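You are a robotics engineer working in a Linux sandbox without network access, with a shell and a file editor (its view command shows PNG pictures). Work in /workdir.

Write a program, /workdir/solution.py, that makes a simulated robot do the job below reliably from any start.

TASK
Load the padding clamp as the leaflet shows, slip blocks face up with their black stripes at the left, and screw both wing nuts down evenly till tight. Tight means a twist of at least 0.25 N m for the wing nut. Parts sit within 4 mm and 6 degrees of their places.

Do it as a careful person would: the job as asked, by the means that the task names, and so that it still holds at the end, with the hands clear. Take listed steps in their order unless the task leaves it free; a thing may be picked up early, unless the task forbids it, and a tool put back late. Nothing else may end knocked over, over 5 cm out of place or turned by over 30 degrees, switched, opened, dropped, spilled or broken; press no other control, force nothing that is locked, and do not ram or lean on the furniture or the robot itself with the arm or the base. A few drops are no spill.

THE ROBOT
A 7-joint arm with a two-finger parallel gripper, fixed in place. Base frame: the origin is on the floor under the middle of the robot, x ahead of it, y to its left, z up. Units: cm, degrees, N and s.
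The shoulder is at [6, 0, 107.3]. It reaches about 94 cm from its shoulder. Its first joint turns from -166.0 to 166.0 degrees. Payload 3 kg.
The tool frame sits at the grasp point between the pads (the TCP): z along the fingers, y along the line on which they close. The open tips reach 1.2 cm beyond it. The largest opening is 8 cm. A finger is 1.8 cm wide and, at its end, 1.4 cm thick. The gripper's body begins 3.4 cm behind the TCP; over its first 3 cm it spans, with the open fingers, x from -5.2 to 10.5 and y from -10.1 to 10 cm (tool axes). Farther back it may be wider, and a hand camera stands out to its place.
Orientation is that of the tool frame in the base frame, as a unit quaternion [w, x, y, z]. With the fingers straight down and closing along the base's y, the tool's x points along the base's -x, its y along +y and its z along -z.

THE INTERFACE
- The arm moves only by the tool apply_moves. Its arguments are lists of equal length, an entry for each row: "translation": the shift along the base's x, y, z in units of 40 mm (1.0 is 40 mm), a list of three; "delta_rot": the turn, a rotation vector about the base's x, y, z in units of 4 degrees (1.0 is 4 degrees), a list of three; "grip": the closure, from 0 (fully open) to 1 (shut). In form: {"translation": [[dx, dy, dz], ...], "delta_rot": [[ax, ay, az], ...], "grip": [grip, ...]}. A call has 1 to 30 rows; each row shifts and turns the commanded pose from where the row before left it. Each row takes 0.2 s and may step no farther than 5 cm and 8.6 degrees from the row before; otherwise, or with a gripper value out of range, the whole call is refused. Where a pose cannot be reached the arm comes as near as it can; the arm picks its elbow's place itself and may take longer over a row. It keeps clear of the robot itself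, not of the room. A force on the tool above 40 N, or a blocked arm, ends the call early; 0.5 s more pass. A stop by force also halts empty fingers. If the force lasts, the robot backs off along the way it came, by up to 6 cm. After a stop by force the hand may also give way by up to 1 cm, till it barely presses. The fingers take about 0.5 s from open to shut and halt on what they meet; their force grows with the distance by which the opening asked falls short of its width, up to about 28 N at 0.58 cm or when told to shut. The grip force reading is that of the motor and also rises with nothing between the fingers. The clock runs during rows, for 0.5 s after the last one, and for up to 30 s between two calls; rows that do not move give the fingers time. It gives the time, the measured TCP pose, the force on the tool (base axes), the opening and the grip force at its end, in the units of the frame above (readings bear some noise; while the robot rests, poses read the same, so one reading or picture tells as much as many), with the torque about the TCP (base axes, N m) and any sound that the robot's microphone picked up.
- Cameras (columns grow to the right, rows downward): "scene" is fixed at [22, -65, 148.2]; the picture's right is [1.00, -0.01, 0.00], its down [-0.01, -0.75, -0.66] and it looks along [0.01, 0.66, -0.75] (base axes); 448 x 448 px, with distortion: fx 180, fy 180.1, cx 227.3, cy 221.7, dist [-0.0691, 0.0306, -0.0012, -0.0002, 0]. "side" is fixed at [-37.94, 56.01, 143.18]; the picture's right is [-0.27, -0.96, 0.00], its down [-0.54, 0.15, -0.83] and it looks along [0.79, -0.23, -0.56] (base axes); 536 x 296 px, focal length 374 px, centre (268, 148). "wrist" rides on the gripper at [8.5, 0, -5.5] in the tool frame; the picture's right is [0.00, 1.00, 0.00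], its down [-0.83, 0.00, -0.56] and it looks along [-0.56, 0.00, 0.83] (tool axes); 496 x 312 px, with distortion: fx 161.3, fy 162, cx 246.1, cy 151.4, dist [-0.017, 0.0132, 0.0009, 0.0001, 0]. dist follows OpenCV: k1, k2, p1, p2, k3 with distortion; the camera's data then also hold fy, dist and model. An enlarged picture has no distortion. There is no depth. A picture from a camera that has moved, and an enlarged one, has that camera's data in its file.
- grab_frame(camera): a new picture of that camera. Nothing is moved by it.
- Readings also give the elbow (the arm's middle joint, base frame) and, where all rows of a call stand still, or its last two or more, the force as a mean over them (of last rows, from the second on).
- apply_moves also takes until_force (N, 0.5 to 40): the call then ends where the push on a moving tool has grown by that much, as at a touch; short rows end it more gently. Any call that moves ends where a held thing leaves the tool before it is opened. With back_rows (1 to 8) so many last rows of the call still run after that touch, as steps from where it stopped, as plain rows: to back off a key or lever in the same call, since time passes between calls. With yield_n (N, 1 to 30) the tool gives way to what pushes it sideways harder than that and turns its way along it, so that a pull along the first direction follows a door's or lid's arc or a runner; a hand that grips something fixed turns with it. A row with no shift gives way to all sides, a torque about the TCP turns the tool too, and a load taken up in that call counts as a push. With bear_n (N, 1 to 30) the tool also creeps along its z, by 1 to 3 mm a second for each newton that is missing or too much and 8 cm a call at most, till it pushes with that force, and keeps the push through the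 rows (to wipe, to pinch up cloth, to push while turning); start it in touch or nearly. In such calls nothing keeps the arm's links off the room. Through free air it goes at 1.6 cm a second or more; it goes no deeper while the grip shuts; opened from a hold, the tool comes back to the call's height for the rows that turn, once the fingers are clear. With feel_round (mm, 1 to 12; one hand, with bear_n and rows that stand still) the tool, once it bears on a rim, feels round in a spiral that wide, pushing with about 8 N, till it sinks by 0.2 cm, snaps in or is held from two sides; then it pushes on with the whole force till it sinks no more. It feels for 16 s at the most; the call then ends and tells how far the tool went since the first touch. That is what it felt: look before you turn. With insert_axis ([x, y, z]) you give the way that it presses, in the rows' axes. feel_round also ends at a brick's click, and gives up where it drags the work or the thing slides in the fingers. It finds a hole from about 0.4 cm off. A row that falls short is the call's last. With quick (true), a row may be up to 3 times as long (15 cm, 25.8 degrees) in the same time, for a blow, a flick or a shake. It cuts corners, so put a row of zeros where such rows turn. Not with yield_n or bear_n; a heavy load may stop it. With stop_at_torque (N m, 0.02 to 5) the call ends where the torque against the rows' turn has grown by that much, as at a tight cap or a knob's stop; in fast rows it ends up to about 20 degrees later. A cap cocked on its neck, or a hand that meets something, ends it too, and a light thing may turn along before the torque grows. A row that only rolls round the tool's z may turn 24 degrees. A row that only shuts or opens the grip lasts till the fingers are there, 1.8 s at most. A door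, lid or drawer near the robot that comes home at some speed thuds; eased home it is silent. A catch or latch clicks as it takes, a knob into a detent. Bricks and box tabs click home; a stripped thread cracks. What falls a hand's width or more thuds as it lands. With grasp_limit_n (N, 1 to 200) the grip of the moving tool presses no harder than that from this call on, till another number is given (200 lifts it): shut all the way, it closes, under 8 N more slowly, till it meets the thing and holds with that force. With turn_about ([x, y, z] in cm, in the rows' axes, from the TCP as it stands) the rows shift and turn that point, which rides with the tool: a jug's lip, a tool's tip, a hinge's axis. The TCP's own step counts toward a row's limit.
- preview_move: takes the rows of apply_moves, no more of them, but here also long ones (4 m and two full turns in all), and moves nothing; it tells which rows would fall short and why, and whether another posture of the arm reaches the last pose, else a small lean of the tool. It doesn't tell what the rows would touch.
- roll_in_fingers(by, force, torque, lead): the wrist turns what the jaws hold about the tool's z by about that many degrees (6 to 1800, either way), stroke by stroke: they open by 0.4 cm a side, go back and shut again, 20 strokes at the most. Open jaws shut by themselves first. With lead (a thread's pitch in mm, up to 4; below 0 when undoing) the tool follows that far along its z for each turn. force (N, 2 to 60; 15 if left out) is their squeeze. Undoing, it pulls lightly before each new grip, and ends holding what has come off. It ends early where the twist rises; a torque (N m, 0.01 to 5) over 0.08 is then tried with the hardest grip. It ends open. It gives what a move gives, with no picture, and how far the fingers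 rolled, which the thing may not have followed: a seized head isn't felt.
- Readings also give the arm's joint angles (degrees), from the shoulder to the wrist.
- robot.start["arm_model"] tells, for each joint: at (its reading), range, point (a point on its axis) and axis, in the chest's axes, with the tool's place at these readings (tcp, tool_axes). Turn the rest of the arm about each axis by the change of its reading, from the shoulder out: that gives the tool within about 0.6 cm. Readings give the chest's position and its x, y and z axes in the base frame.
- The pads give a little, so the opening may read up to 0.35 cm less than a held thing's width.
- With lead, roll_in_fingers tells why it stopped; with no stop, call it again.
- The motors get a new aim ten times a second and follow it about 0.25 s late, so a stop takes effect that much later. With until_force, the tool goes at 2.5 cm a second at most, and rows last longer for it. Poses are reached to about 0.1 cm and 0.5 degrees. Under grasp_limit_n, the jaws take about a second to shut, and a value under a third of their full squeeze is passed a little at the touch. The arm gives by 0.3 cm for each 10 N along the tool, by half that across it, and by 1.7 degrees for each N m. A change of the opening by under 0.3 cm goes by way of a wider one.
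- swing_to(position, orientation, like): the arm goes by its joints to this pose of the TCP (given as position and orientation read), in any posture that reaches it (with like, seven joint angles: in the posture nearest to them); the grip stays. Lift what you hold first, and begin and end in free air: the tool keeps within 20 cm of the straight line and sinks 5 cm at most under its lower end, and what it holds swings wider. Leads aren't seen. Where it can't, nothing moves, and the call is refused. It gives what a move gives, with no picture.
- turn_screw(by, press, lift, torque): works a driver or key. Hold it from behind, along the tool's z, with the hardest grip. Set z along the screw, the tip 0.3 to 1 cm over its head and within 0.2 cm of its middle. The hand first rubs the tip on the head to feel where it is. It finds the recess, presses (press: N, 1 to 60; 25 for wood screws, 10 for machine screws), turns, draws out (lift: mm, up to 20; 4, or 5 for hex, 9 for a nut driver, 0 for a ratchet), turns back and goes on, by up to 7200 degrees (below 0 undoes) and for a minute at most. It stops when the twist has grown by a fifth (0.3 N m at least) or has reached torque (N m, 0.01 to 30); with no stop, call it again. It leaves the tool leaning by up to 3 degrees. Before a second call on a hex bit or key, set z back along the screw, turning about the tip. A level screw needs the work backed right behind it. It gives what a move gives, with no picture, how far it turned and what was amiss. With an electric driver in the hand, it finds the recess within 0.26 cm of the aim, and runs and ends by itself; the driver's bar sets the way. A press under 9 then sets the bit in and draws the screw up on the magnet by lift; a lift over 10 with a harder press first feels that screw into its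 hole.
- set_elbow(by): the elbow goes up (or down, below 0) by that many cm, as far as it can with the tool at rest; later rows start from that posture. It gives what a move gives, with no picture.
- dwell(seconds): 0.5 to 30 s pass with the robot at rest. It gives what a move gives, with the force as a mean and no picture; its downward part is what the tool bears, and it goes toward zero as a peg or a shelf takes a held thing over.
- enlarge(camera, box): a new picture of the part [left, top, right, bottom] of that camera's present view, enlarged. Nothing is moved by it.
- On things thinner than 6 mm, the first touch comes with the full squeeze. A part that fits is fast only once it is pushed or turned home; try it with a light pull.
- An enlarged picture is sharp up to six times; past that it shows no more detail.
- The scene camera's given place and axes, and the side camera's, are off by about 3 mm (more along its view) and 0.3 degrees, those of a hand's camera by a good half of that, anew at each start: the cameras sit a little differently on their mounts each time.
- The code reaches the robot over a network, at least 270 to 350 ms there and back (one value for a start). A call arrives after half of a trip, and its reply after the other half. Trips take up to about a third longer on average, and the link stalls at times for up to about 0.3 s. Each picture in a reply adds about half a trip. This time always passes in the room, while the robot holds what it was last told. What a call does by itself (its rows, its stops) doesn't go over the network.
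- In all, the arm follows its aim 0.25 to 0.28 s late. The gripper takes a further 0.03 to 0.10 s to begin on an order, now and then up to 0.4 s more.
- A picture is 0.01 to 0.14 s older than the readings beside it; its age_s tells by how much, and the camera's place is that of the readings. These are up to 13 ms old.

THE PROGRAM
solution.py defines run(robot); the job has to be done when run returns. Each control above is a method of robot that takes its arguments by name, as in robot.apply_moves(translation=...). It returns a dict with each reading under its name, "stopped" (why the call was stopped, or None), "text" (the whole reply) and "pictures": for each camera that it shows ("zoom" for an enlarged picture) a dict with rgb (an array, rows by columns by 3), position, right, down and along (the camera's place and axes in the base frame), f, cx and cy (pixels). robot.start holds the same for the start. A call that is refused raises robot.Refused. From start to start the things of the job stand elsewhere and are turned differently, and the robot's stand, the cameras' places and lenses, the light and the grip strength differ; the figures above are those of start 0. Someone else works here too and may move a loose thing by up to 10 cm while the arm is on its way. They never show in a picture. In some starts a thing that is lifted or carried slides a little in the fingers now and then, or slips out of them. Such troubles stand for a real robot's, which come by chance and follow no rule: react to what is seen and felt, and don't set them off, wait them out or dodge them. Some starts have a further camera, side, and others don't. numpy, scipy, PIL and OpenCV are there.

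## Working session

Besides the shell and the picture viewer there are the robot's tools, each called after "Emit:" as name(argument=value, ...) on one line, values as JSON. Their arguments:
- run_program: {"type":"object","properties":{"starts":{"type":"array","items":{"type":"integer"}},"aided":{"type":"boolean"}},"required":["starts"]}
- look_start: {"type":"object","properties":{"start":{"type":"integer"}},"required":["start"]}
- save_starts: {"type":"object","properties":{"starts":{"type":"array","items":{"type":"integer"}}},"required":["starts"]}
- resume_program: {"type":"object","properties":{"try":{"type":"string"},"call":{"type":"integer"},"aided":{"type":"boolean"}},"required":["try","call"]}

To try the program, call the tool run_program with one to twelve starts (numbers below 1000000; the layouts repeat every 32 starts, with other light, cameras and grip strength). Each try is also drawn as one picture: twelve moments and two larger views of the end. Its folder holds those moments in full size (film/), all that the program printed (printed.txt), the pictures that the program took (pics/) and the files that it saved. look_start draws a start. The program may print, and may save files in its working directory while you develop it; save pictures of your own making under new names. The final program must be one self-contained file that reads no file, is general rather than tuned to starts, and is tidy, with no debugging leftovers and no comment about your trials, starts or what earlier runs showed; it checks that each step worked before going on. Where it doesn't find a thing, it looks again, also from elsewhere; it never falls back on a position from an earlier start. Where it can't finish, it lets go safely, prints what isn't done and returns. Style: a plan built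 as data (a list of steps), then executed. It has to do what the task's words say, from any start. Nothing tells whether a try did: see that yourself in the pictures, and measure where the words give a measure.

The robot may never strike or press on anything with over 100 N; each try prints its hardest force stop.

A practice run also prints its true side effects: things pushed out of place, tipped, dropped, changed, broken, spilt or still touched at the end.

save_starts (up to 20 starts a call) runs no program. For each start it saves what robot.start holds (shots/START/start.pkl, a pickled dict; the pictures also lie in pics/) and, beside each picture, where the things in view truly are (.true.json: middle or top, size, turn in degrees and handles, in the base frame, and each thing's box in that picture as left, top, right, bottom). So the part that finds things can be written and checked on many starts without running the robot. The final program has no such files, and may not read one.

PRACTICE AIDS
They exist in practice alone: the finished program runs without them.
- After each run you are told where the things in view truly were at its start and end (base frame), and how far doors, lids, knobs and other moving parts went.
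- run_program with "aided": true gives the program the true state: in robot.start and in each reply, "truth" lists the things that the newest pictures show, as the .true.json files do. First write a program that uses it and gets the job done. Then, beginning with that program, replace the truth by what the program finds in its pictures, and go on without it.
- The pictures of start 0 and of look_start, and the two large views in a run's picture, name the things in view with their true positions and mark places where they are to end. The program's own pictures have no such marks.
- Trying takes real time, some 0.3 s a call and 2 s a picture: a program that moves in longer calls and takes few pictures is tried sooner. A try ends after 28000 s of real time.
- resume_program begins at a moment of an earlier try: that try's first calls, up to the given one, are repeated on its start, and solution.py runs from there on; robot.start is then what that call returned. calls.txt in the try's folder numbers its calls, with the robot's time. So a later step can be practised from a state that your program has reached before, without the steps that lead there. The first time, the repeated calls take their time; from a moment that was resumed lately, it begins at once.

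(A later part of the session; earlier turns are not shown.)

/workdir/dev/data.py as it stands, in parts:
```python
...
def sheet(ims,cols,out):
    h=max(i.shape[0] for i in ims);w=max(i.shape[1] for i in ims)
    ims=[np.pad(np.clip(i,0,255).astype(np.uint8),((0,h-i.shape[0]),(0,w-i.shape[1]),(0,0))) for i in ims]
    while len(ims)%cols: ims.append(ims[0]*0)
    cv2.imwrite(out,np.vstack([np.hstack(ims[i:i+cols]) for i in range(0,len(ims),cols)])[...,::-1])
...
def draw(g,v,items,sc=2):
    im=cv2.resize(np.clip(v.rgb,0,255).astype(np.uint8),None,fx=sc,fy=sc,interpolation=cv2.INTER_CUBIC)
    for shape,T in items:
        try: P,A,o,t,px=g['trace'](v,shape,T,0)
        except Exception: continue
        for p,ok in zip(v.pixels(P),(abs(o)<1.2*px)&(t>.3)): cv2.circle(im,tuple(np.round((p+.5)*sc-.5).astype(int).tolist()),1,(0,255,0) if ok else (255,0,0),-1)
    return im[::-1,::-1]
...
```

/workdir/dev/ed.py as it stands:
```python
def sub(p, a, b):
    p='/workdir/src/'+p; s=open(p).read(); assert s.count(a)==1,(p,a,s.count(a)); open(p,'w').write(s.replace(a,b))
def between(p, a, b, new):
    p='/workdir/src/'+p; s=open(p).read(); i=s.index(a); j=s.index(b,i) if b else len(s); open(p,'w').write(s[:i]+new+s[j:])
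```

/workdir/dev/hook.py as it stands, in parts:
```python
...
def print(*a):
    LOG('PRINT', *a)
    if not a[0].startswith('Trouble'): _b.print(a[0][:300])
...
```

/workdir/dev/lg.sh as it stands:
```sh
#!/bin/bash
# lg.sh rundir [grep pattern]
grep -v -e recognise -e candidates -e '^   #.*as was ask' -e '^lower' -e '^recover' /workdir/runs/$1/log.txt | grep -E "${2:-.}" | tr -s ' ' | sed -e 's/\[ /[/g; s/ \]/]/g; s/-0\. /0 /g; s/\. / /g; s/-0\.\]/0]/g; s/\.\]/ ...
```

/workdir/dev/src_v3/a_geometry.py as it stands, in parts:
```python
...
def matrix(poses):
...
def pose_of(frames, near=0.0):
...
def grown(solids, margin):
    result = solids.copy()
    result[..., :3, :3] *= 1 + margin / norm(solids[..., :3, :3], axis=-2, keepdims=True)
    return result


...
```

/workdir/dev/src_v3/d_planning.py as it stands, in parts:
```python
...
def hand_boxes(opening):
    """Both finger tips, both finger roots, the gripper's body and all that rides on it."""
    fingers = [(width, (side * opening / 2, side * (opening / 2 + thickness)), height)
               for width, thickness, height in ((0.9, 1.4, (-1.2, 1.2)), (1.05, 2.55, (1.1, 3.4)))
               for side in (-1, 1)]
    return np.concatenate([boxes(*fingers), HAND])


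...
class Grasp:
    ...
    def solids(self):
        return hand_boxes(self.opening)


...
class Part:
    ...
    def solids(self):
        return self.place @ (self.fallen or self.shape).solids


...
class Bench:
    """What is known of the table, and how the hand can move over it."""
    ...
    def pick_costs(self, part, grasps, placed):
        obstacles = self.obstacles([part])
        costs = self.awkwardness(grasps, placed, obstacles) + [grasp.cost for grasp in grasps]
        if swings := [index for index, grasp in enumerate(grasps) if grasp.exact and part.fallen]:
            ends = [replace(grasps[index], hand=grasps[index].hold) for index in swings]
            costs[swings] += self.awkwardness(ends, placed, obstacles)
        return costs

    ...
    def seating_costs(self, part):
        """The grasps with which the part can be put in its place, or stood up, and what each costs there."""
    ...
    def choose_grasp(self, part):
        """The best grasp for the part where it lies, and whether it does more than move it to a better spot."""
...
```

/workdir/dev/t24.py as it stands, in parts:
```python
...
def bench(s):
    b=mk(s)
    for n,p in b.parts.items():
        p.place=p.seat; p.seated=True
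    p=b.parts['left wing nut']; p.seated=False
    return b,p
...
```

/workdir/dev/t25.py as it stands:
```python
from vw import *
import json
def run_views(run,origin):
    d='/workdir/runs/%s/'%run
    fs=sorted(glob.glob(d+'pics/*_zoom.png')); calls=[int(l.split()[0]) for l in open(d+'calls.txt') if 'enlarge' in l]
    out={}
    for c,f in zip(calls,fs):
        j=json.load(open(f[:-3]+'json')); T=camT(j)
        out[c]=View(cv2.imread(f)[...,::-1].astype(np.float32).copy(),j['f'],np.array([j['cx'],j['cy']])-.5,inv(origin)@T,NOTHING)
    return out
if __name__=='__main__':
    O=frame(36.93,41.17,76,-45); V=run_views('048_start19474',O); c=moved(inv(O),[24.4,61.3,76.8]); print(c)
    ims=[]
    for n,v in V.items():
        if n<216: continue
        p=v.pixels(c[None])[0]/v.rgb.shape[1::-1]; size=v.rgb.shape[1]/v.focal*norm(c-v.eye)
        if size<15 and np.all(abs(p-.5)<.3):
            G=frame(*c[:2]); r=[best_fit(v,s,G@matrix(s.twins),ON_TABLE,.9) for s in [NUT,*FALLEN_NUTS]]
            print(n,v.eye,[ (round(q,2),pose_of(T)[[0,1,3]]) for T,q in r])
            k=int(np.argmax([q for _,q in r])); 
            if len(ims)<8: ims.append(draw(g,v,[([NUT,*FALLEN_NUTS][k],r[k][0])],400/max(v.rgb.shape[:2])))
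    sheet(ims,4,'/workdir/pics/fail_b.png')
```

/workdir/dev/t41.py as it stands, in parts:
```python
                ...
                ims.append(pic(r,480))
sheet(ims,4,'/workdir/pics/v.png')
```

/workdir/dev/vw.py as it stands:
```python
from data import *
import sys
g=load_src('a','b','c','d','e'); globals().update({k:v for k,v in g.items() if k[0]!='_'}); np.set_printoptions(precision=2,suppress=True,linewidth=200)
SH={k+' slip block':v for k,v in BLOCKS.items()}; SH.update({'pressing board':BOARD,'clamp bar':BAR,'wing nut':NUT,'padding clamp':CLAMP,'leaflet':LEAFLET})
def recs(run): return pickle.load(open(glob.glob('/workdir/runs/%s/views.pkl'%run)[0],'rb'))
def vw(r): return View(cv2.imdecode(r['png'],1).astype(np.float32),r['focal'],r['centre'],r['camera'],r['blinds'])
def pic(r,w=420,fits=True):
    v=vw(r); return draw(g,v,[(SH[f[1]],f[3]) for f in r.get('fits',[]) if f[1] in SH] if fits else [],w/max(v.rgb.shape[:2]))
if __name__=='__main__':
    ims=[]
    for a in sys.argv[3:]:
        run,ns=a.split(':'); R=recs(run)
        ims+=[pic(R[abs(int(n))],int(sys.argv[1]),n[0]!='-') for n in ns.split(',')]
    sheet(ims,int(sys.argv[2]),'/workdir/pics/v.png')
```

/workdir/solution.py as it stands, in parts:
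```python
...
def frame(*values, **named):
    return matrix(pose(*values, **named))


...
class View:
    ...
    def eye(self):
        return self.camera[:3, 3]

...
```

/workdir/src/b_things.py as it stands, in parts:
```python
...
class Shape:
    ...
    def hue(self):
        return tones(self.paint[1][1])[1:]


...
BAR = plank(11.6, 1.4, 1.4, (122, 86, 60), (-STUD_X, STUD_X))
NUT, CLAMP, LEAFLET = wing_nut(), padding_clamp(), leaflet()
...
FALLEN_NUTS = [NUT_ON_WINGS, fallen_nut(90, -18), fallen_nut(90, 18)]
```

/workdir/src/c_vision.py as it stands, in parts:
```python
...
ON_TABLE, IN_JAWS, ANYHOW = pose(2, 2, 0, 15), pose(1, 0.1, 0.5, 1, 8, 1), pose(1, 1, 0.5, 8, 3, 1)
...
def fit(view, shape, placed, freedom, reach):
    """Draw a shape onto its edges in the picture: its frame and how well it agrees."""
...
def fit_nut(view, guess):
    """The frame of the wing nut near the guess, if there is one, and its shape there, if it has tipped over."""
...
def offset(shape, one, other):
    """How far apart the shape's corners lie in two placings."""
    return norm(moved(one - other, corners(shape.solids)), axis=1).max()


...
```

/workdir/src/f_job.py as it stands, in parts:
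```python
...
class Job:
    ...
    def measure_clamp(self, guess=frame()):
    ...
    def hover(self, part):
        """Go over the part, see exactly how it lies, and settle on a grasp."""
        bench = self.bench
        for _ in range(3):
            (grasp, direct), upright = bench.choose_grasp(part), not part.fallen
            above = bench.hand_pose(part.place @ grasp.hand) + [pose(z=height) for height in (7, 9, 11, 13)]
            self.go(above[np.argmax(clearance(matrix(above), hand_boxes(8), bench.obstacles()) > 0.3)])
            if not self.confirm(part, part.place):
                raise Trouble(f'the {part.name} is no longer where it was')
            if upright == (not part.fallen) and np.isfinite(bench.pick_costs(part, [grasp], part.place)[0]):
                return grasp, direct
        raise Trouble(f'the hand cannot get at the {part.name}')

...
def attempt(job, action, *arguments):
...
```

Emit:
run_program(starts=[72323,73348,74373,75398,76423,77448,78473,79498,80523,81548,82573,83598])

```text
start 72323: the program ran to its end; ended at 1084 s after 475 calls; force stops 0; side effects: none; picture: runs/069_start72323/film.png
truly, at the start (base frame, cm): yellow slip block middle [18.2, 59.2, 76.8], turned -46.0 degrees; pink slip block middle [6.3, 56.1, 76.8], turned -79.0 degrees; white slip block middle [41.8, 19.0, 76.8], turned 122.0 degrees; green slip block middle [47.1, 27.8, 76.8], turned 134.0 degrees; plywood pressing board middle [65.9, 27.2, 76.8], turned -165.0 degrees; brown clamp bar middle [22.6, 39.4, 76.7], turned -36.0 degrees; wing nut middle [26.4, 73.0, 77.0], turned 59.0 degrees; wing nut middle [21.0, 76.0, 77.0], turned 51.0 degrees
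truly, at the end (base frame, cm): yellow slip block middle [33.4, 44.9, 78.3], turned -45.0 degrees; pink slip block middle [33.4, 44.8, 79.9], turned -45.0 degrees; white slip block middle [33.4, 44.7, 81.5], turned -45.0 degrees; green slip block middle [33.3, 44.8, 83.1], turned -45.0 degrees; plywood pressing board middle [33.4, 44.8, 84.7], turned 135.0 degrees; brown clamp bar middle [33.3, 44.6, 86.2], turned -45.0 degrees; wing nut middle [26.4, 51.6, 88.0], turned -180.0 degrees; wing nut middle [40.3, 37.8, 88.0], turned -87.0 degrees; padding clamp middle [33.4, 44.7, 81.9], turned -45.0 degrees; leaflet middle [45.3, 56.6, 89.3], turned -45.0 degrees; red wrapped booklet pack middle [56.2, 70.8, 98.1], turned 135.0 degrees; red wrapped booklet pack middle [56.2, 71.0, 94.7], turned 135.0 degrees
Trouble: the fingers missed the pink slip block
Trouble: the clamp bar does not lie in its place
The clamp is loaded and both wing nuts are tight.

start 73348: the program ran to its end; ended at 1173 s after 489 calls; force stops 0; side effects: none; picture: runs/069_start73348/film.png
truly, at the start (base frame, cm): yellow slip block middle [29.9, 48.6, 76.8], turned -38.0 degrees; pink slip block middle [23.8, 38.8, 76.8], turned -76.0 degrees; white slip block middle [58.3, 3.7, 76.8], turned -42.0 degrees; green slip block middle [66.4, 10.3, 76.8], turned -25.0 degrees; plywood pressing board middle [79.4, 14.4, 76.8], turned 128.0 degrees; brown clamp bar middle [40.5, 23.4, 76.7], turned -54.0 degrees; wing nut middle [36.8, 59.5, 77.0], turned 160.0 degrees; wing nut middle [16.3, 55.1, 77.0], turned -78.0 degrees; padding clamp middle [47.5, 30.5, 81.9], turned -45.0 degrees
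truly, at the end (base frame, cm): yellow slip block middle [47.5, 30.7, 78.3], turned -45.0 degrees; pink slip block middle [47.5, 30.5, 79.9], turned -45.0 degrees; white slip block middle [47.4, 30.6, 81.5], turned -45.0 degrees; green slip block middle [47.6, 30.6, 83.1], turned -45.0 degrees; plywood pressing board middle [47.4, 30.6, 84.7], turned 134.0 degrees; brown clamp bar middle [47.5, 30.7, 86.2], turned -45.0 degrees; wing nut middle [40.6, 37.5, 88.0], turned -111.0 degrees; wing nut middle [54.4, 23.6, 88.0], turned -122.0 degrees; padding clamp middle [47.5, 30.6, 81.9], turned -45.0 degrees; leaflet middle [59.4, 42.5, 89.3], turned -45.0 degrees; red wrapped booklet pack middle [70.3, 56.7, 98.1], turned 135.0 degrees; red wrapped booklet pack middle [70.4, 56.9, 94.7], turned 135.0 degrees
Trouble: the fingers met something above the white slip block
The clamp is loaded and both wing nuts are tight.

start 74373: the program ran to its end; ended at 1144 s after 479 calls; force stops 0; side effects: none; picture: runs/069_start74373/film.png
truly, at the start (base frame, cm): yellow slip block middle [35.4, 56.9, 76.8], turned -47.0 degrees; pink slip block middle [24.4, 55.0, 76.8], turned 118.0 degrees; white slip block middle [63.1, 17.0, 76.8], turned -52.0 degrees; green slip block middle [70.9, 21.3, 76.8], turned -50.0 degrees; plywood pressing board middle [81.5, 24.5, 76.8], turned 140.0 degrees; brown clamp bar middle [47.0, 31.7, 76.7], turned -49.0 degrees; wing nut middle [37.0, 66.2, 77.0], turned -34.0 degrees; wing nut middle [32.4, 76.2, 77.0], turned 75.0 degrees; padding clamp middle [51.1, 41.2, 81.9], turned -45.0 degrees
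truly, at the end (base frame, cm): yellow slip block middle [51.1, 41.2, 78.3], turned -46.0 degrees; pink slip block middle [50.9, 41.1, 79.9], turned -45.0 degrees; white slip block middle [51.0, 41.3, 81.5], turned -45.0 degrees; green slip block middle [51.1, 41.3, 83.1], turned -45.0 degrees; plywood pressing board middle [50.9, 41.2, 84.7], turned 135.0 degrees; brown clamp bar middle [51.1, 41.3, 86.2], turned -45.0 degrees; wing nut middle [58.0, 34.2, 88.0], turned 79.0 degrees; wing nut middle [44.1, 48.1, 88.0], turned -105.0 degrees; padding clamp middle [51.1, 41.2, 81.9], turned -45.0 degrees; leaflet middle [63.0, 53.1, 89.3], turned -45.0 degrees; red wrapped booklet pack middle [73.9, 67.3, 98.1], turned 135.0 degrees; red wrapped booklet pack middle [73.9, 67.5, 94.7], turned 135.0 degrees
The clamp is loaded and both wing nuts are tight.

start 75398: the program ran to its end; ended at 1106 s after 468 calls; force stops 0; side effects: none; picture: runs/069_start75398/film.png
truly, at the start (base frame, cm): yellow slip block middle [29.0, 67.5, 76.8], turned 141.0 degrees; pink slip block middle [23.9, 53.4, 76.8], turned -76.0 degrees; white slip block middle [60.9, 14.1, 76.8], turned -45.0 degrees; green slip block middle [65.7, 25.7, 76.8], turned -66.0 degrees; plywood pressing board middle [79.7, 16.1, 76.8], turned 47.0 degrees; brown clamp bar middle [46.3, 29.4, 76.7], turned 141.0 degrees; wing nut middle [42.6, 75.0, 77.0], turned -144.0 degrees; wing nut middle [29.8, 75.6, 77.0], turned -42.0 degrees; padding clamp middle [51.1, 41.2, 81.9], turned -45.0 degrees; leaflet middle [61.3, 54.6, 89.3], turned -45.0 degrees
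truly, at the end (base frame, cm): yellow slip block middle [51.2, 41.2, 78.3], turned -45.0 degrees; pink slip block middle [51.0, 41.3, 79.9], turned -45.0 degrees; white slip block middle [51.0, 41.3, 81.5], turned -45.0 degrees; green slip block middle [51.1, 41.3, 83.1], turned -45.0 degrees; plywood pressing board middle [51.0, 41.3, 84.7], turned 135.0 degrees; brown clamp bar middle [51.0, 41.3, 86.2], turned 135.0 degrees; wing nut middle [44.1, 48.1, 88.0], turned -116.0 degrees; wing nut middle [57.9, 34.2, 87.9], turned -45.0 degrees; leaflet middle [61.3, 54.6, 89.3], turned -45.0 degrees; padding clamp middle [51.0, 41.2, 81.9], turned -45.0 degrees; red wrapped booklet pack middle [73.9, 67.3, 98.1], turned 135.0 degrees; red wrapped booklet pack middle [73.9, 67.5, 94.7], turned 135.0 degrees
Trouble: the fingers met something above the pink slip block
The clamp is loaded and both wing nuts are tight.

start 76423: the program ran to its end; ended at 1214 s after 528 calls; force stops 0; side effects: none; picture: runs/069_start76423/film.png
truly, at the start (base frame, cm): yellow slip block middle [30.4, 57.3, 76.8], turned -47.0 degrees; pink slip block middle [22.2, 53.8, 76.8], turned -44.0 degrees; white slip block middle [53.8, 16.4, 76.8], turned -39.0 degrees; green slip block middle [67.8, 21.1, 76.8], turned -12.0 degrees; plywood pressing board middle [78.7, 26.6, 76.8], turned -35.0 degrees; brown clamp bar middle [28.7, 38.4, 76.7], turned -43.0 degrees; wing nut middle [36.2, 72.3, 77.0], turned -90.0 degrees; wing nut middle [24.6, 71.0, 77.0], turned -50.0 degrees
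truly, at the end (base frame, cm): yellow slip block middle [43.9, 41.2, 78.3], turned -46.0 degrees; pink slip block middle [44.0, 41.3, 79.9], turned -45.0 degrees; white slip block middle [44.1, 41.1, 81.5], turned -45.0 degrees; green slip block middle [43.9, 41.1, 83.1], turned -45.0 degrees; plywood pressing board middle [43.9, 41.2, 84.7], turned -45.0 degrees; brown clamp bar middle [44.1, 41.1, 86.2], turned -45.0 degrees; wing nut middle [37.1, 48.1, 87.9], turned -18.0 degrees; wing nut middle [50.9, 34.2, 88.0], turned -96.0 degrees; padding clamp middle [44.0, 41.1, 81.9], turned -45.0 degrees; leaflet middle [55.9, 53.1, 89.3], turned -45.0 degrees; red wrapped booklet pack middle [66.8, 67.3, 98.1], turned 135.0 degrees; red wrapped booklet pack middle [66.8, 67.5, 94.7], turned 135.0 degrees
Trouble: stopped in row 8: the held thing left the tool; the commanded pose is now the measured one
Trouble: stopped in row 7: the held thing left the tool; the commanded pose is now the measured one
Trouble: stopped in row 7: the held thing left the tool; the commanded pose is now the measured one
The clamp is loaded and both wing nuts are tight.

start 77448: the program ran to its end; ended at 1533 s after 663 calls; force stops 0; side effects: none; picture: runs/069_start77448/film.png
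truly, at the start (base frame, cm): yellow slip block middle [32.9, 54.7, 76.8], turned -49.0 degrees; pink slip block middle [25.8, 44.9, 76.8], turned 129.0 degrees; white slip block middle [58.5, 11.8, 76.8], turned -69.0 degrees; green slip block middle [64.5, 20.2, 76.8], turned -40.0 degrees; plywood pressing board middle [76.1, 25.5, 76.8], turned 5.0 degrees; brown clamp bar middle [44.0, 28.1, 76.7], turned -41.0 degrees; wing nut middle [38.2, 66.0, 77.0], turned 178.0 degrees; wing nut middle [23.1, 73.2, 77.0], turned 179.0 degrees; padding clamp middle [47.5, 37.6, 81.9], turned -45.0 degrees; leaflet middle [59.4, 49.5, 89.3], turned -45.0 degrees
truly, at the end (base frame, cm): yellow slip block middle [47.5, 37.8, 78.3], turned -45.0 degrees; pink slip block middle [47.6, 37.7, 79.9], turned -45.0 degrees; white slip block middle [47.6, 37.6, 81.5], turned -45.0 degrees; green slip block middle [47.6, 37.6, 83.1], turned -45.0 degrees; plywood pressing board middle [47.5, 37.8, 84.7], turned -45.0 degrees; brown clamp bar middle [47.4, 37.7, 86.2], turned -45.0 degrees; wing nut middle [40.6, 44.6, 88.0], turned -85.0 degrees; wing nut middle [54.4, 30.7, 88.0], turned 79.0 degrees; padding clamp middle [47.5, 37.6, 81.9], turned -45.0 degrees; leaflet middle [59.4, 49.5, 89.3], turned -45.0 degrees; red wrapped booklet pack middle [70.3, 63.8, 98.1], turned 135.0 degrees; red wrapped booklet pack middle [70.4, 63.9, 94.7], turned 135.0 degrees
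Trouble: stopped in row 15: the held thing left the tool; the commanded pose is now the measured one
Trouble: no good hold on the right wing nut
Trouble: no good hold on the right wing nut
The clamp is loaded and both wing nuts are tight.

start 78473: the program ran to its end; ended at 1050 s after 433 calls; force stops 0; side effects: none; picture: runs/069_start78473/film.png
truly, at the start (base frame, cm): yellow slip block middle [18.0, 55.4, 76.8], turned -41.0 degrees; pink slip block middle [8.6, 50.8, 76.8], turned 158.0 degrees; white slip block middle [42.8, 14.5, 76.8], turned -48.0 degrees; green slip block middle [50.1, 21.3, 76.8], turned -50.0 degrees; plywood pressing board middle [66.0, 19.5, 76.8], turned -140.0 degrees; brown clamp bar middle [27.4, 30.0, 76.7], turned -43.0 degrees; wing nut middle [25.1, 69.5, 77.0], turned 99.0 degrees; wing nut middle [5.1, 63.1, 77.0], turned -141.0 degrees; leaflet middle [45.3, 49.5, 89.3], turned -45.0 degrees; padding clamp middle [33.4, 37.6, 81.9], turned -45.0 degrees; red wrapped booklet pack middle [56.2, 63.8, 98.1], turned 135.0 degrees; red wrapped booklet pack middle [56.2, 63.9, 94.7], turned 135.0 degrees; red wrapped booklet pack middle [56.0, 63.9, 91.3], turned 133.0 degrees; red wrapped booklet pack middle [55.8, 64.1, 87.9], turned 135.0 degrees; red wrapped booklet pack middle [55.9, 64.0, 84.5], turned 132.0 degrees
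truly, at the end (base frame, cm): yellow slip block middle [33.3, 37.7, 78.3], turned -45.0 degrees; pink slip block middle [33.4, 37.6, 79.9], turned -45.0 degrees; white slip block middle [33.3, 37.8, 81.5], turned -45.0 degrees; green slip block middle [33.4, 37.7, 83.1], turned -45.0 degrees; plywood pressing board middle [33.3, 37.7, 84.7], turned 135.0 degrees; brown clamp bar middle [33.3, 37.6, 86.2], turned -45.0 degrees; wing nut middle [26.4, 44.5, 88.0], turned -54.0 degrees; wing nut middle [40.3, 30.7, 88.0], turned -92.0 degrees; padding clamp middle [33.3, 37.6, 81.9], turned -45.0 degrees; leaflet middle [45.3, 49.5, 89.3], turned -45.0 degrees; red wrapped booklet pack middle [56.2, 63.8, 98.1], turned 135.0 degrees; red wrapped booklet pack middle [56.2, 63.9, 94.7], turned 135.0 degrees
The clamp is loaded and both wing nuts are tight.

start 79498: the program ran to its end; ended at 1166 s after 477 calls; force stops 0; side effects: none; picture: runs/069_start79498/film.png
truly, at the start (base frame, cm): yellow slip block middle [28.5, 55.4, 76.8], turned -38.0 degrees; pink slip block middle [24.1, 46.1, 76.8], turned -30.0 degrees; white slip block middle [59.5, 13.8, 76.8], turned -38.0 degrees; green slip block middle [64.7, 22.0, 76.8], turned -42.0 degrees; plywood pressing board middle [83.5, 24.4, 76.8], turned 135.0 degrees; brown clamp bar middle [42.9, 29.7, 76.7], turned -49.0 degrees; wing nut middle [29.3, 66.7, 77.0], turned -53.0 degrees; wing nut middle [18.1, 64.8, 77.0], turned 35.0 degrees; padding clamp middle [47.5, 37.6, 81.9], turned -45.0 degrees; leaflet middle [59.0, 49.2, 89.3], turned -45.0 degrees
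truly, at the end (base frame, cm): yellow slip block middle [47.6, 37.5, 78.3], turned -45.0 degrees; pink slip block middle [47.5, 37.7, 79.9], turned -45.0 degrees; white slip block middle [47.5, 37.8, 81.5], turned -45.0 degrees; green slip block middle [47.6, 37.6, 83.1], turned -45.0 degrees; plywood pressing board middle [47.5, 37.8, 84.7], turned 135.0 degrees; brown clamp bar middle [47.6, 37.6, 86.2], turned -45.0 degrees; wing nut middle [40.6, 44.5, 88.0], turned -95.0 degrees; wing nut middle [54.4, 30.7, 88.0], turned 78.0 degrees; leaflet middle [59.0, 49.2, 89.3], turned -45.0 degrees; padding clamp middle [47.5, 37.6, 81.9], turned -45.0 degrees; red wrapped booklet pack middle [70.3, 63.8, 98.1], turned 135.0 degrees; red wrapped booklet pack middle [70.4, 63.9, 94.7], turned 135.0 degrees
Trouble: the fingers missed the pink slip block
The clamp is loaded and both wing nuts are tight.

start 80523: the program ran to its end; ended at 1132 s after 481 calls; force stops 0; side effects: none; picture: runs/069_start80523/film.png
truly, at the start (base frame, cm): yellow slip block middle [29.2, 58.3, 76.8], turned -45.0 degrees; pink slip block middle [21.5, 50.1, 76.8], turned 139.0 degrees; white slip block middle [58.2, 14.5, 76.8], turned -41.0 degrees; green slip block middle [66.3, 17.9, 76.8], turned -47.0 degrees; plywood pressing board middle [79.9, 22.1, 76.8], turned -104.0 degrees; brown clamp bar middle [41.9, 27.6, 76.7], turned -30.0 degrees; wing nut middle [37.8, 50.7, 77.0], turned 19.0 degrees; wing nut middle [38.8, 66.0, 77.0], turned -108.0 degrees; padding clamp middle [47.5, 37.6, 81.9], turned -45.0 degrees; leaflet middle [59.4, 49.5, 89.3], turned -45.0 degrees
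truly, at the end (base frame, cm): yellow slip block middle [47.6, 37.7, 78.3], turned -45.0 degrees; pink slip block middle [47.5, 37.7, 79.9], turned -45.0 degrees; white slip block middle [47.3, 37.6, 81.5], turned -45.0 degrees; green slip block middle [47.5, 37.7, 83.1], turned -45.0 degrees; plywood pressing board middle [47.5, 37.8, 84.7], turned -45.0 degrees; brown clamp bar middle [47.6, 37.7, 86.2], turned 135.0 degrees; wing nut middle [54.5, 30.7, 88.0], turned 80.0 degrees; wing nut middle [40.6, 44.5, 88.0], turned 13.0 degrees; padding clamp middle [47.5, 37.6, 81.9], turned -45.0 degrees; leaflet middle [59.4, 49.5, 89.3], turned -45.0 degrees; red wrapped booklet pack middle [70.3, 63.8, 98.1], turned 135.0 degrees; red wrapped booklet pack middle [70.4, 63.9, 94.7], turned 135.0 degrees
Trouble: stopped in row 9: the held thing left the tool; the commanded pose is now the measured one
The clamp is loaded and both wing nuts are tight.

start 81548: the program ran to its end; ended at 1048 s after 447 calls; force stops 0; side effects: none; picture: runs/069_start81548/film.png
truly, at the start (base frame, cm): yellow slip block middle [29.1, 62.0, 76.8], turned -34.0 degrees; pink slip block middle [24.0, 52.8, 76.8], turned -38.0 degrees; white slip block middle [60.0, 17.9, 76.8], turned -44.0 degrees; green slip block middle [62.8, 29.3, 76.8], turned 134.0 degrees; plywood pressing board middle [80.8, 22.8, 76.8], turned -122.0 degrees; brown clamp bar middle [39.8, 37.7, 76.7], turned -38.0 degrees; wing nut middle [33.4, 70.9, 77.0], turned 80.0 degrees; wing nut middle [25.6, 78.1, 77.0], turned 130.0 degrees
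truly, at the end (base frame, cm): yellow slip block middle [47.6, 44.8, 78.3], turned -45.0 degrees; pink slip block middle [47.5, 44.7, 79.9], turned -45.0 degrees; white slip block middle [47.6, 44.7, 81.5], turned -45.0 degrees; green slip block middle [47.5, 44.7, 83.1], turned -45.0 degrees; plywood pressing board middle [47.5, 44.6, 84.7], turned -45.0 degrees; brown clamp bar middle [47.5, 44.7, 86.2], turned -45.0 degrees; wing nut middle [40.6, 51.6, 88.0], turned 164.0 degrees; wing nut middle [54.4, 37.7, 88.0], turned 81.0 degrees; leaflet middle [59.4, 56.6, 89.3], turned -45.0 degrees; padding clamp middle [47.5, 44.7, 81.9], turned -45.0 degrees; red wrapped booklet pack middle [70.3, 70.8, 98.1], turned 135.0 degrees; red wrapped booklet pack middle [70.4, 71.0, 94.7], turned 135.0 degrees
The clamp is loaded and both wing nuts are tight.

start 82573: the program ran to its end; ended at 1062 s after 456 calls; force stops 0; side effects: none; picture: runs/069_start82573/film.png
truly, at the start (base frame, cm): yellow slip block middle [25.6, 57.4, 76.8], turned -57.0 degrees; pink slip block middle [9.1, 59.1, 76.8], turned 137.0 degrees; white slip block middle [52.9, 18.3, 76.8], turned -36.0 degrees; green slip block middle [63.0, 23.2, 76.8], turned -45.0 degrees; plywood pressing board middle [78.3, 28.2, 76.8], turned -38.0 degrees; brown clamp bar middle [36.1, 32.5, 76.7], turned -44.0 degrees; wing nut middle [12.6, 69.7, 77.0], turned 149.0 degrees; padding clamp middle [44.0, 41.2, 81.9], turned -45.0 degrees
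truly, at the end (base frame, cm): yellow slip block middle [44.0, 41.3, 78.3], turned -45.0 degrees; pink slip block middle [44.1, 41.1, 79.9], turned -45.0 degrees; white slip block middle [43.9, 41.3, 81.5], turned -45.0 degrees; green slip block middle [44.0, 41.1, 83.1], turned -45.0 degrees; plywood pressing board middle [44.0, 41.2, 84.7], turned -45.0 degrees; brown clamp bar middle [43.9, 41.1, 86.2], turned -45.0 degrees; wing nut middle [37.0, 48.1, 88.0], turned -13.0 degrees; wing nut middle [50.9, 34.2, 88.0], turned 83.0 degrees; padding clamp middle [44.0, 41.2, 81.9], turned -45.0 degrees; leaflet middle [55.9, 53.1, 89.3], turned -45.0 degrees; red wrapped booklet pack middle [66.8, 67.3, 98.1], turned 135.0 degrees; red wrapped booklet pack middle [66.8, 67.5, 94.7], turned 135.0 degrees
Trouble: the white slip block is no longer where it was
The clamp is loaded and both wing nuts are tight.

start 83598: the program ran to its end; ended at 1026 s after 439 calls; force stops 0; side effects: none; picture: runs/069_start83598/film.png
truly, at the start (base frame, cm): yellow slip block middle [31.6, 45.8, 76.8], turned -63.0 degrees; pink slip block middle [18.9, 44.7, 76.8], turned -40.0 degrees; white slip block middle [59.5, 3.8, 76.8], turned -48.0 degrees; green slip block middle [66.1, 8.5, 76.8], turned -41.0 degrees; plywood pressing board middle [77.8, 16.4, 76.8], turned 68.0 degrees; brown clamp bar middle [43.2, 19.8, 76.7], turned -28.0 degrees; wing nut middle [35.0, 60.1, 77.0], turned 94.0 degrees; wing nut middle [27.7, 62.3, 77.0], turned 156.0 degrees; padding clamp middle [47.5, 30.5, 81.9], turned -45.0 degrees
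truly, at the end (base frame, cm): yellow slip block middle [47.6, 30.7, 78.3], turned -45.0 degrees; pink slip block middle [47.4, 30.6, 79.9], turned -45.0 degrees; white slip block middle [47.4, 30.7, 81.5], turned -45.0 degrees; green slip block middle [47.4, 30.7, 83.1], turned -45.0 degrees; plywood pressing board middle [47.6, 30.4, 84.7], turned 135.0 degrees; brown clamp bar middle [47.4, 30.6, 86.2], turned -45.0 degrees; wing nut middle [40.6, 37.5, 88.0], turned 163.0 degrees; wing nut middle [54.4, 23.6, 88.0], turned 74.0 degrees; leaflet middle [58.7, 42.6, 89.3], turned -44.0 degrees; padding clamp middle [47.5, 30.6, 81.9], turned -45.0 degrees; red wrapped booklet pack middle [70.3, 56.7, 98.1], turned 135.0 degrees; red wrapped booklet pack middle [70.4, 56.9, 94.7], turned 135.0 degrees
The clamp is loaded and both wing nuts are tight.
```

```bash
cd /workdir; cp -r src dev/src_v4; cp solution.py dev/solution_v4_clean.py; cd dev; cat > t43.py <<'EOF'
from t25 import *
O=frame(47.52,37.62,76,-45); V=run_views('069_start77448',O)
ims=[]
for n,v in V.items():
    if n<150: continue
    ray=v.camera[:3,:3]@np.r_[(np.array(v.rgb.shape[1::-1])/2-v.centre)/v.focal,1]; t=(1-v.eye[2])/ray[2]; c=v.eye+t*ray
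    size=v.rgb.shape[1]/v.focal*t
    if size<22:
        print(n,c[:2].round(1),int(v.eye[2]),end=' | ')
        im=np.ascontiguousarray(draw(g,v,[],300/max(v.rgb.shape[:2]))[:,40:260]); cv2.putText(im,str(n),(3,15),0,.5,(255,0,0),1); ims.append(im)
sheet(ims,8,'/workdir/pics/v.png')
EOF
python t43.py
```

```text
175 [-42.4   8. ] 14 | 191 [-52.2 -16.9] 43 | 192 [-26.4  13. ] 43 | 193 [-52.2 -16.9] 43 | 194 [-43.5   7.3] 43 | 196 [-42.4   9. ] 14 | 208 [-40.1   6.9] 15 | 220 [-40.5   7.1] 13 | 222 [-41.4   8.2] 13 | 234 [-40.1   6.9] 15 | 246 [-40.3   7.3] 13 | 248 [-41.9   8.2] 13 | 260 [-40.    6.9] 15 | 280 [-52.2 -16.9] 43 | 281 [-26.4  13.1] 43 | 282 [-52.2 -16.9] 43 | 283 [-41.7   7.5] 43 | 285 [-41.9   8.4] 13 | 297 [-40.    6.8] 16 | 309 [-40.6   6.9] 13 | 311 [-41.8   8. ] 13 | 323 [-40.1   6.9] 15 | 335 [-40.8   6.8] 14 | 337 [-41.4   8. ] 13 | 349 [-40.3   6.9] 17 | 369 [-52.3 -16.9] 43 | 370 [-26.6  13. ] 43 | 371 [-52.3 -16.9] 43 | 372 [-40.9   6.5] 43 | 374 [-40.7   6.8] 13 | 393 [-27.1  13. ] 10 | 405 [-28.    6.9] 13 | 
```

View /workdir/pics/v.png

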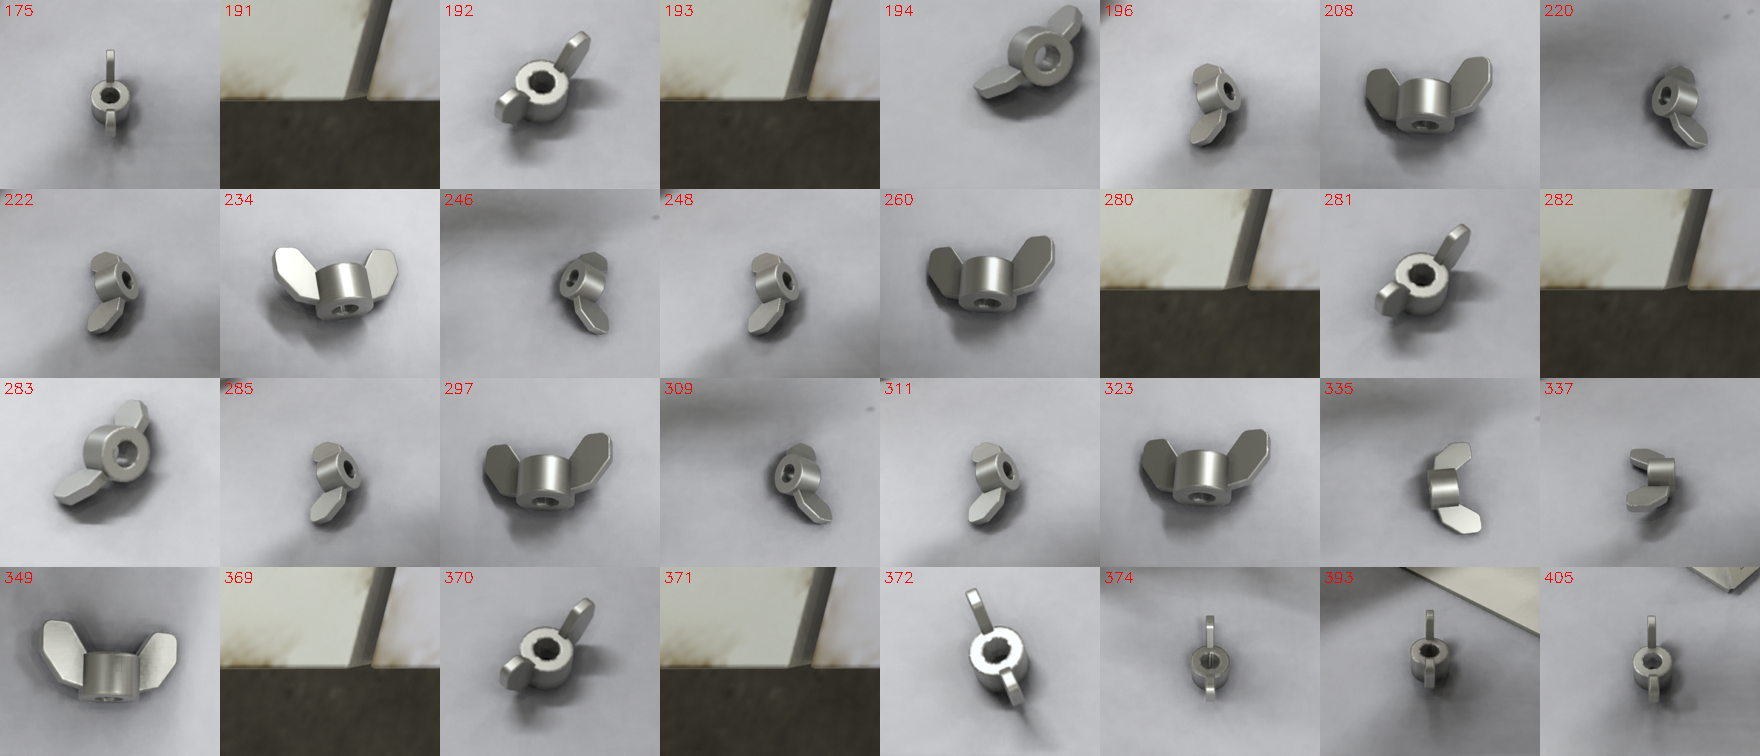

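```bash
cd /workdir/dev; cat x5.py; sed -n '186,223p' ../runs/069_start77448/calls.txt | tr '\n' ';'; cat > t44.py <<'EOF'
from t25 import *
O=frame(47.52,37.62,76,-45); V=run_views('069_start77448',O)
b=Bench(); b.origin=O; p=b.parts['right wing nut']
for n in (196,208,220,222,234,246,260,297,323,335,337,349):
    v=V[n]; H=v.camera@inv(NOM); pl,f=fit_nut(v,frame(-41,7.5))
    p.place,p.fallen=pl,f
    gs,c=b.seating_costs(p); gr,d=b.choose_grasp(p)
    print(n,pose_of(H),FALLEN_NUTS.index(f),pose_of(pl)[[0,1,3]],b.pick_costs(p,gs,pl),d,pose_of(gr.hand))
EOF
python t44.py
```

```text
def _run(robot):
    job = restore(robot, _STATE); arm = job.arm; rng = np.random.default_rng(_SEED); nut = job.parts['right wing nut']
    def get(job):
        if nut.place is None: job.find_parts(nut)
        for other in job.bench.loose:
            if other.shape is NUT and other.place[1, 3] < nut.place[1, 3]:
                nut.place, nut.fallen, other.place, other.fallen = other.place, other.fallen, nut.place, nut.fallen
        _b.print('  found', pose_of(nut.place)[[0, 1, 3]].round(), [None, *FALLEN_NUTS].index(nut.fallen), end='')
        job.fetch(nut)
    attempt(job, get)
    for k in range(_COUNT):
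        while 1:
            tilt = rng.uniform(62, 95); tips = abs(wrap(pose_of(job.grasp.hand)[3], 0, 180)) > 45
            at = pose(rng.uniform(-31, -24), rng.uniform(-3, 1), rng.uniform(7, 9) if tips else 12.3, rng.uniform(0, 300), min(tilt, 88) * tips, tilt * (not tips) * rng.choice([-1, 1]))
            if not job.bench.in_reach(at[None], 15)[0]: continue
            try: r = job.route(at)
            except Trouble: continue
            if np.max(r, axis=0)[2] < 20: break
        with suppress(Trouble): arm.move(*r, shift=LADEN_STEP)
        arm.jaws(8); job.held = None; arm.move(arm.pose + pose(z=5), pose(*arm.pose[:2], 20, arm.pose[3]))
        arm.jaws(8); job.held = None; job.recover(); t = robot.t; LOG('PRINT drop', k)
        ok = attempt(job, get); _b.print(' ->', ok, 'grasp', pose_of(job.grasp.hand)[3:].round(), '%.0fs' % (robot.t - t))
        if not ok: break
186 399.2 s apply_moves;187 399.5 s enlarge;188 403.4 s apply_moves;189 404.6 s swing_to;190 405.0 s enlarge;191 405.6 s enlarge;192 407.5 s enlarge;193 408.5 s enlarge;194 410.5 s enlarge;195 415.7 s apply_moves;196 416.0 s enlarge;197 419.1 s apply_moves;198 420.4 s apply_moves;199 422.9 s apply_moves;200 424.5 s apply_moves;201 426.0 s apply_moves;202 428.8 s apply_moves;203 430.2 s apply_moves;204 431.6 s apply_moves;205 433.1 s apply_moves;206 434.7 s apply_moves;207 439.8 s apply_moves;208 440.2 s enlarge;209 443.1 s apply_moves;210 444.4 s apply_moves;211 447.1 s apply_moves;212 448.6 s apply_moves;213 450.1 s apply_moves;214 453.0 s apply_moves;215 454.4 s apply_moves;216 455.7 s apply_moves;217 457.1 s apply_moves;218 458.6 s apply_moves;219 464.6 s apply_moves;220 464.9 s enlarge;221 473.1 s apply_moves;222 473.4 s enlarge;223 476.6 s apply_moves;196 [-42.09   8.68   8.51  48.21   0.01   0.17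] 0 [-42.38   8.81  48.83] [inf inf inf inf] False [ 0.   -0.01  1.4   0.   -0.    0.  ]
208 [-40.16   7.22   8.38 138.96  14.01   0.01] 1 [-40.2    6.82  47.46] [inf inf inf inf] False [ 0.   -0.01  1.4   0.   -0.    0.  ]
220 [ -40.48    7.03    8.2  -132.49    0.04    0.15] 0 [-41.42   8.25  53.8 ] [inf inf inf inf] False [ 0.   -0.01  1.4   0.   -0.    0.  ]
222 [-41.47   8.32   8.42  54.16   0.02  -0.06] 0 [-41.45   8.14  53.46] [inf inf inf inf] False [ 0.   -0.01  1.4   0.   -0.    0.  ]
234 [-40.53   6.89   8.3  143.26  13.8   -0.02] 2 [-40.01   7.28  62.31] [inf inf inf inf] False [ 0.   -0.01  1.4   0.   -0.    0.  ]
246 [ -40.55    7.26    8.34 -118.      0.05    0.16] 0 [-41.89   8.21  58.54] [inf inf inf inf] False [ 0.   -0.01  1.4   0.   -0.    0.  ]
260 [-40.29   7.07   8.22 147.96  14.02   0.05] 1 [-40.39   7.07  55.6 ] [inf inf inf inf] False [ 0.   -0.01  1.4   0.   -0.    0.  ]
297 [-40.22   7.11   8.76 150.77  13.97  -0.08] 1 [-40.17   6.78  59.42] [inf inf inf inf] False [ 0.   -0.01  1.4   0.   -0.    0.  ]
323 [-40.55   7.09   8.53 156.83  14.08  -0.36] 1 [-40.37   6.82  64.38] [inf inf inf inf] False [ 0.   -0.01  1.4   0.   -0.    0.  ]
335 [ -40.69    6.89    8.64 -115.21   -0.13   -0.02] 2 [-41.35   7.94  70.91] [inf inf inf inf] False [ 0.   -0.01  1.4   0.   -0.    0.  ]
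337 [-41.29   7.81   8.44  70.53   0.21   0.16] 2 [-41.4    7.79  70.72] [inf inf inf inf] False [ 0.   -0.01  1.4   0.   -0.    0.  ]
349 [ -40.66    6.58    8.4  -168.71   34.96   -0.03] 2 [-40.25   6.89  99.4 ] [ 0. inf inf inf] True [-0.    0.65  1.52 90.   35.   -0.  ]
```

```bash
cd /workdir/dev; cat > e.py <<'EOF'
from ed import *
sub('f_job.py',"(grasp, direct), upright = bench.choose_grasp(part), not part.fallen","(grasp, direct), fallen = bench.choose_grasp(part), part.fallen")
sub('f_job.py',"if upright == (not part.fallen) and np.isfinite","if part.fallen is fallen and np.isfinite")
EOF
python e.py; cat > x6.py <<'EOF'
def _run(robot):
    robot.start = {**robot.start, **robot.grab_frame(camera='wrist')}
    job = Job(robot); job.bench.origin = frame(47.52, 37.62, 76, -45); job.colour_cast = np.zeros(2)
    for p in list(job.parts.values())[:6]: p.place, p.seated = p.seat, True
    job.measure_clamp()
    for name in ('right wing nut',): _b.print(attempt(job, Job.start_nut, name), robot.t)
EOF
./build.sh spy hook x6; cat > t45.py <<'EOF'
from t25 import *
O=frame(33.375,44.69,76,-45); V=run_views('069_start72323',O)
ns=[n for n in V if 125<n<200]; print(ns)
ims=[]
for n in ns:
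    v=V[n]; im=np.ascontiguousarray(draw(g,v,[],300/max(v.rgb.shape[:2]))); cv2.putText(im,str(n),(3,15),0,.5,(255,0,0),1); ims.append(im)
sheet(ims,6,'/workdir/pics/v.png')
EOF
python t45.py
```

```text
[133, 134, 142, 144, 151, 152, 160, 163, 170, 171, 179, 185, 187, 189, 190, 191, 192, 193, 196]
```

Emit:
resume_program(try="069_start77448", call=189, aided=true)

```text
start 77448: the program ran to its end; ended at 575 s after 73 calls; force stops 0; side effects: none; picture: runs/070_start77448/film.png
truly, at the start (base frame, cm): yellow slip block middle [32.9, 54.7, 76.8], turned -49.0 degrees; pink slip block middle [25.8, 44.9, 76.8], turned 129.0 degrees; white slip block middle [58.5, 11.8, 76.8], turned -69.0 degrees; green slip block middle [64.5, 20.2, 76.8], turned -40.0 degrees; plywood pressing board middle [76.1, 25.5, 76.8], turned 5.0 degrees; brown clamp bar middle [44.0, 28.1, 76.7], turned -41.0 degrees; wing nut middle [38.2, 66.0, 77.0], turned 178.0 degrees; wing nut middle [23.1, 73.2, 77.0], turned 179.0 degrees; padding clamp middle [47.5, 37.6, 81.9], turned -45.0 degrees; leaflet middle [59.4, 49.5, 89.3], turned -45.0 degrees
truly, at the end (base frame, cm): yellow slip block middle [47.5, 37.8, 78.4], turned -45.0 degrees; pink slip block middle [47.6, 37.7, 80.0], turned -45.0 degrees; white slip block middle [47.5, 37.5, 81.6], turned -45.0 degrees; green slip block middle [47.5, 37.6, 83.2], turned -45.0 degrees; plywood pressing board middle [47.4, 37.7, 84.8], turned -45.0 degrees; brown clamp bar middle [47.4, 37.6, 86.3], turned -45.0 degrees; wing nut middle [38.2, 66.0, 77.0], turned 178.0 degrees; wing nut middle [54.4, 30.7, 88.7], turned -54.0 degrees; padding clamp middle [47.5, 37.6, 81.9], turned -45.0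 degrees; leaflet middle [59.4, 49.5, 89.3], turned -45.0 degrees; paste brush middle [87.7, 32.5, 76.8], turned 143.0 degrees; red wrapped booklet pack middle [70.1, 63.9, 91.3], turned 133.0 degrees; glue bottle middle [86.3, 48.1, 84.7], turned 155.0 degrees; red wrapped booklet pack middle [70.0, 64.1, 87.9], turned 135.0 degrees; red wrapped booklet pack middle [70.4, 63.9, 94.7], turned 135.0 degrees; red wrapped booklet pack middle [70.3, 63.8, 98.1], turned 135.0 degrees
True 575.1
```

View /workdir/pics/v.png

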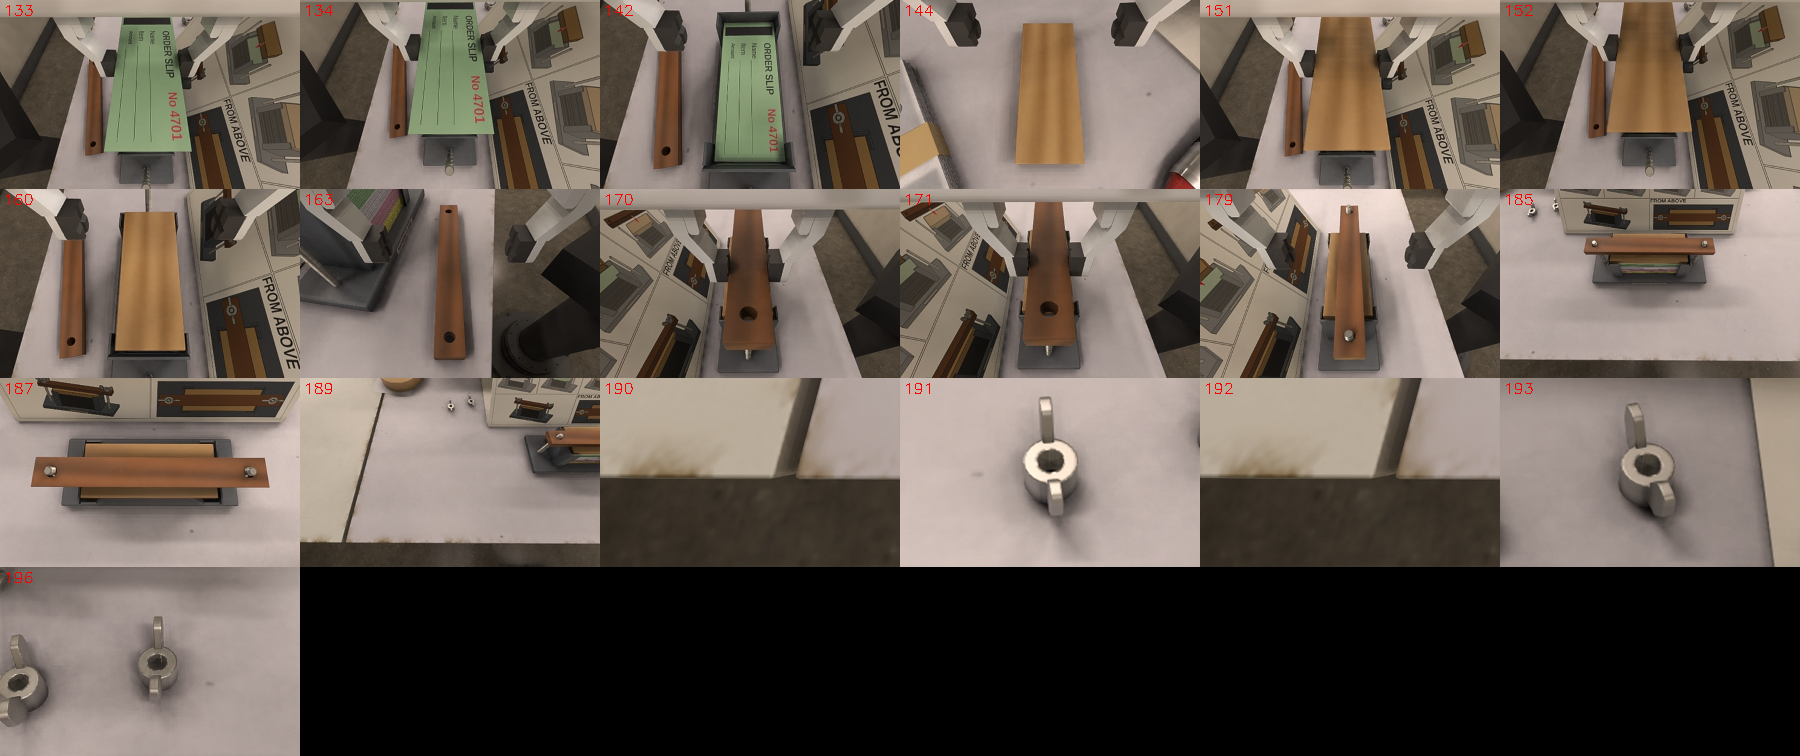

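```bash
cd /workdir/dev; ./lg.sh 070_start77448 '^choose|^pick|^put|PRINT' ; cat > t45.py <<'EOF'
from t25 import *
O=frame(33.375,44.69,76,-45); V=run_views('069_start72323',O)
v=V[4]; v.blinds=CLAMP.solids; cast=hue(v,CLAMP.solids[0])-CLAMP.hue; gain=max(1,200/np.percentile(v.rgb,85)); print(cast,gain)
v=V[179]; v.rgb=np.float32(v.rgb*gain); b=Bench()
for p in list(b.parts.values())[:5]: p.place=p.seat
v.blinds=np.concatenate([v.camera@inv(NOM)@grown(hand_boxes(8)[:5],.15),b.solids()])
for t in BAR.twins:
    pl,q=fit(v,BAR,frame(z=9.6)@matrix(t),ANYHOW,.6); print(pose_of(pl),round(q,2),hue(v,pl@BAR.solids[0])-cast-BAR.hue,round(offset(BAR,pl,frame(z=9.6)),2))
EOF
python t45.py
```

```text
G right wing nut [0 -0.01 1.4 0] w1.5 c0.0 False
pick #25 t465 [-42.34 8.8 1.37 49.07 -0.24 0.22] w 1.45 j3 -1.1 ([-0.5, -0.9, 0.5], 20.2)
put_down #30 t474 [-40.06 7.01 7.5 49.07 -0.24 0.22] w 8.02 j3 -1.0 ([0.1, -0.3, -0.1], 0.1)
G right wing nut [0 0.33 1.4 90 14 0] w4.0 c0.0 True
G right wing nut [0 -0.01 1.4 0] w1.5 c0.0 False
pick #39 t500 [-40.1 7.39 1.25 57.11 -0.09 -0.24] w 1.55 j3 -0.1 ([0.2, -0.4, 0.6], 20.1)
put_down #44 t509 [-37.01 6.69 7.34 87.25 0.21 -0.53] w 8.0 j3 6.0 ([-0.3, -1.0, 0.7], 0.0)
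G right wing nut [0 0.65 1.52 90 35 0] w4.0 c0.0 True
pick #51 t525 [-37.87 6.85 1.56 178.7 34.77 0.19] w 3.96 j3 6.8 ([0.4, 0.4, 0.4], 19.4)
G right wing nut [0 0 1.4 0] w1.8 c0.0 True
pick #63 t551 [-37.66 7.11 1.5 289.73 -0.1 -0.06] w 1.74 j3 41.4 ([0.3, 0.0, 0.0], 20.2)
[0.18 0.12] 1.1363636
[-0.35 -0.1   9.84 -0.08 -0.21  0.  ] 0.73 [-0.05 -0.07] 0.47
[-1.19  0.14 11.95 -1.1   8.32 -0.06] 0.52 [-0.06 -0.09] 4.19
[-0.35 -0.1   9.84 -0.08 -0.21 -0.01] 0.73 [-0.05 -0.07] 0.47
[-1.17 -0.09 10.   -0.04 -1.64 -0.01] 0.74 [-0.03 -0.08] 1.42
[-1.17 -0.09  9.99 -0.04 -1.66  0.03] 0.74 [-0.03 -0.08] 1.42
[-1.17 -0.09 10.   -0.04 -1.64  0.02] 0.74 [-0.03 -0.08] 1.42
[ 1.19 -0.1   9.83 -0.1   0.23  0.02] 0.32 [-0.02 -0.08] 1.24
[-0.16  0.09 11.47 -1.34 10.63 -0.03] 0.37 [-0.05 -0.09] 4.03
[ 1.2  -0.1   9.83 -0.1   0.23  0.02] 0.32 [-0.03 -0.08] 1.24
```

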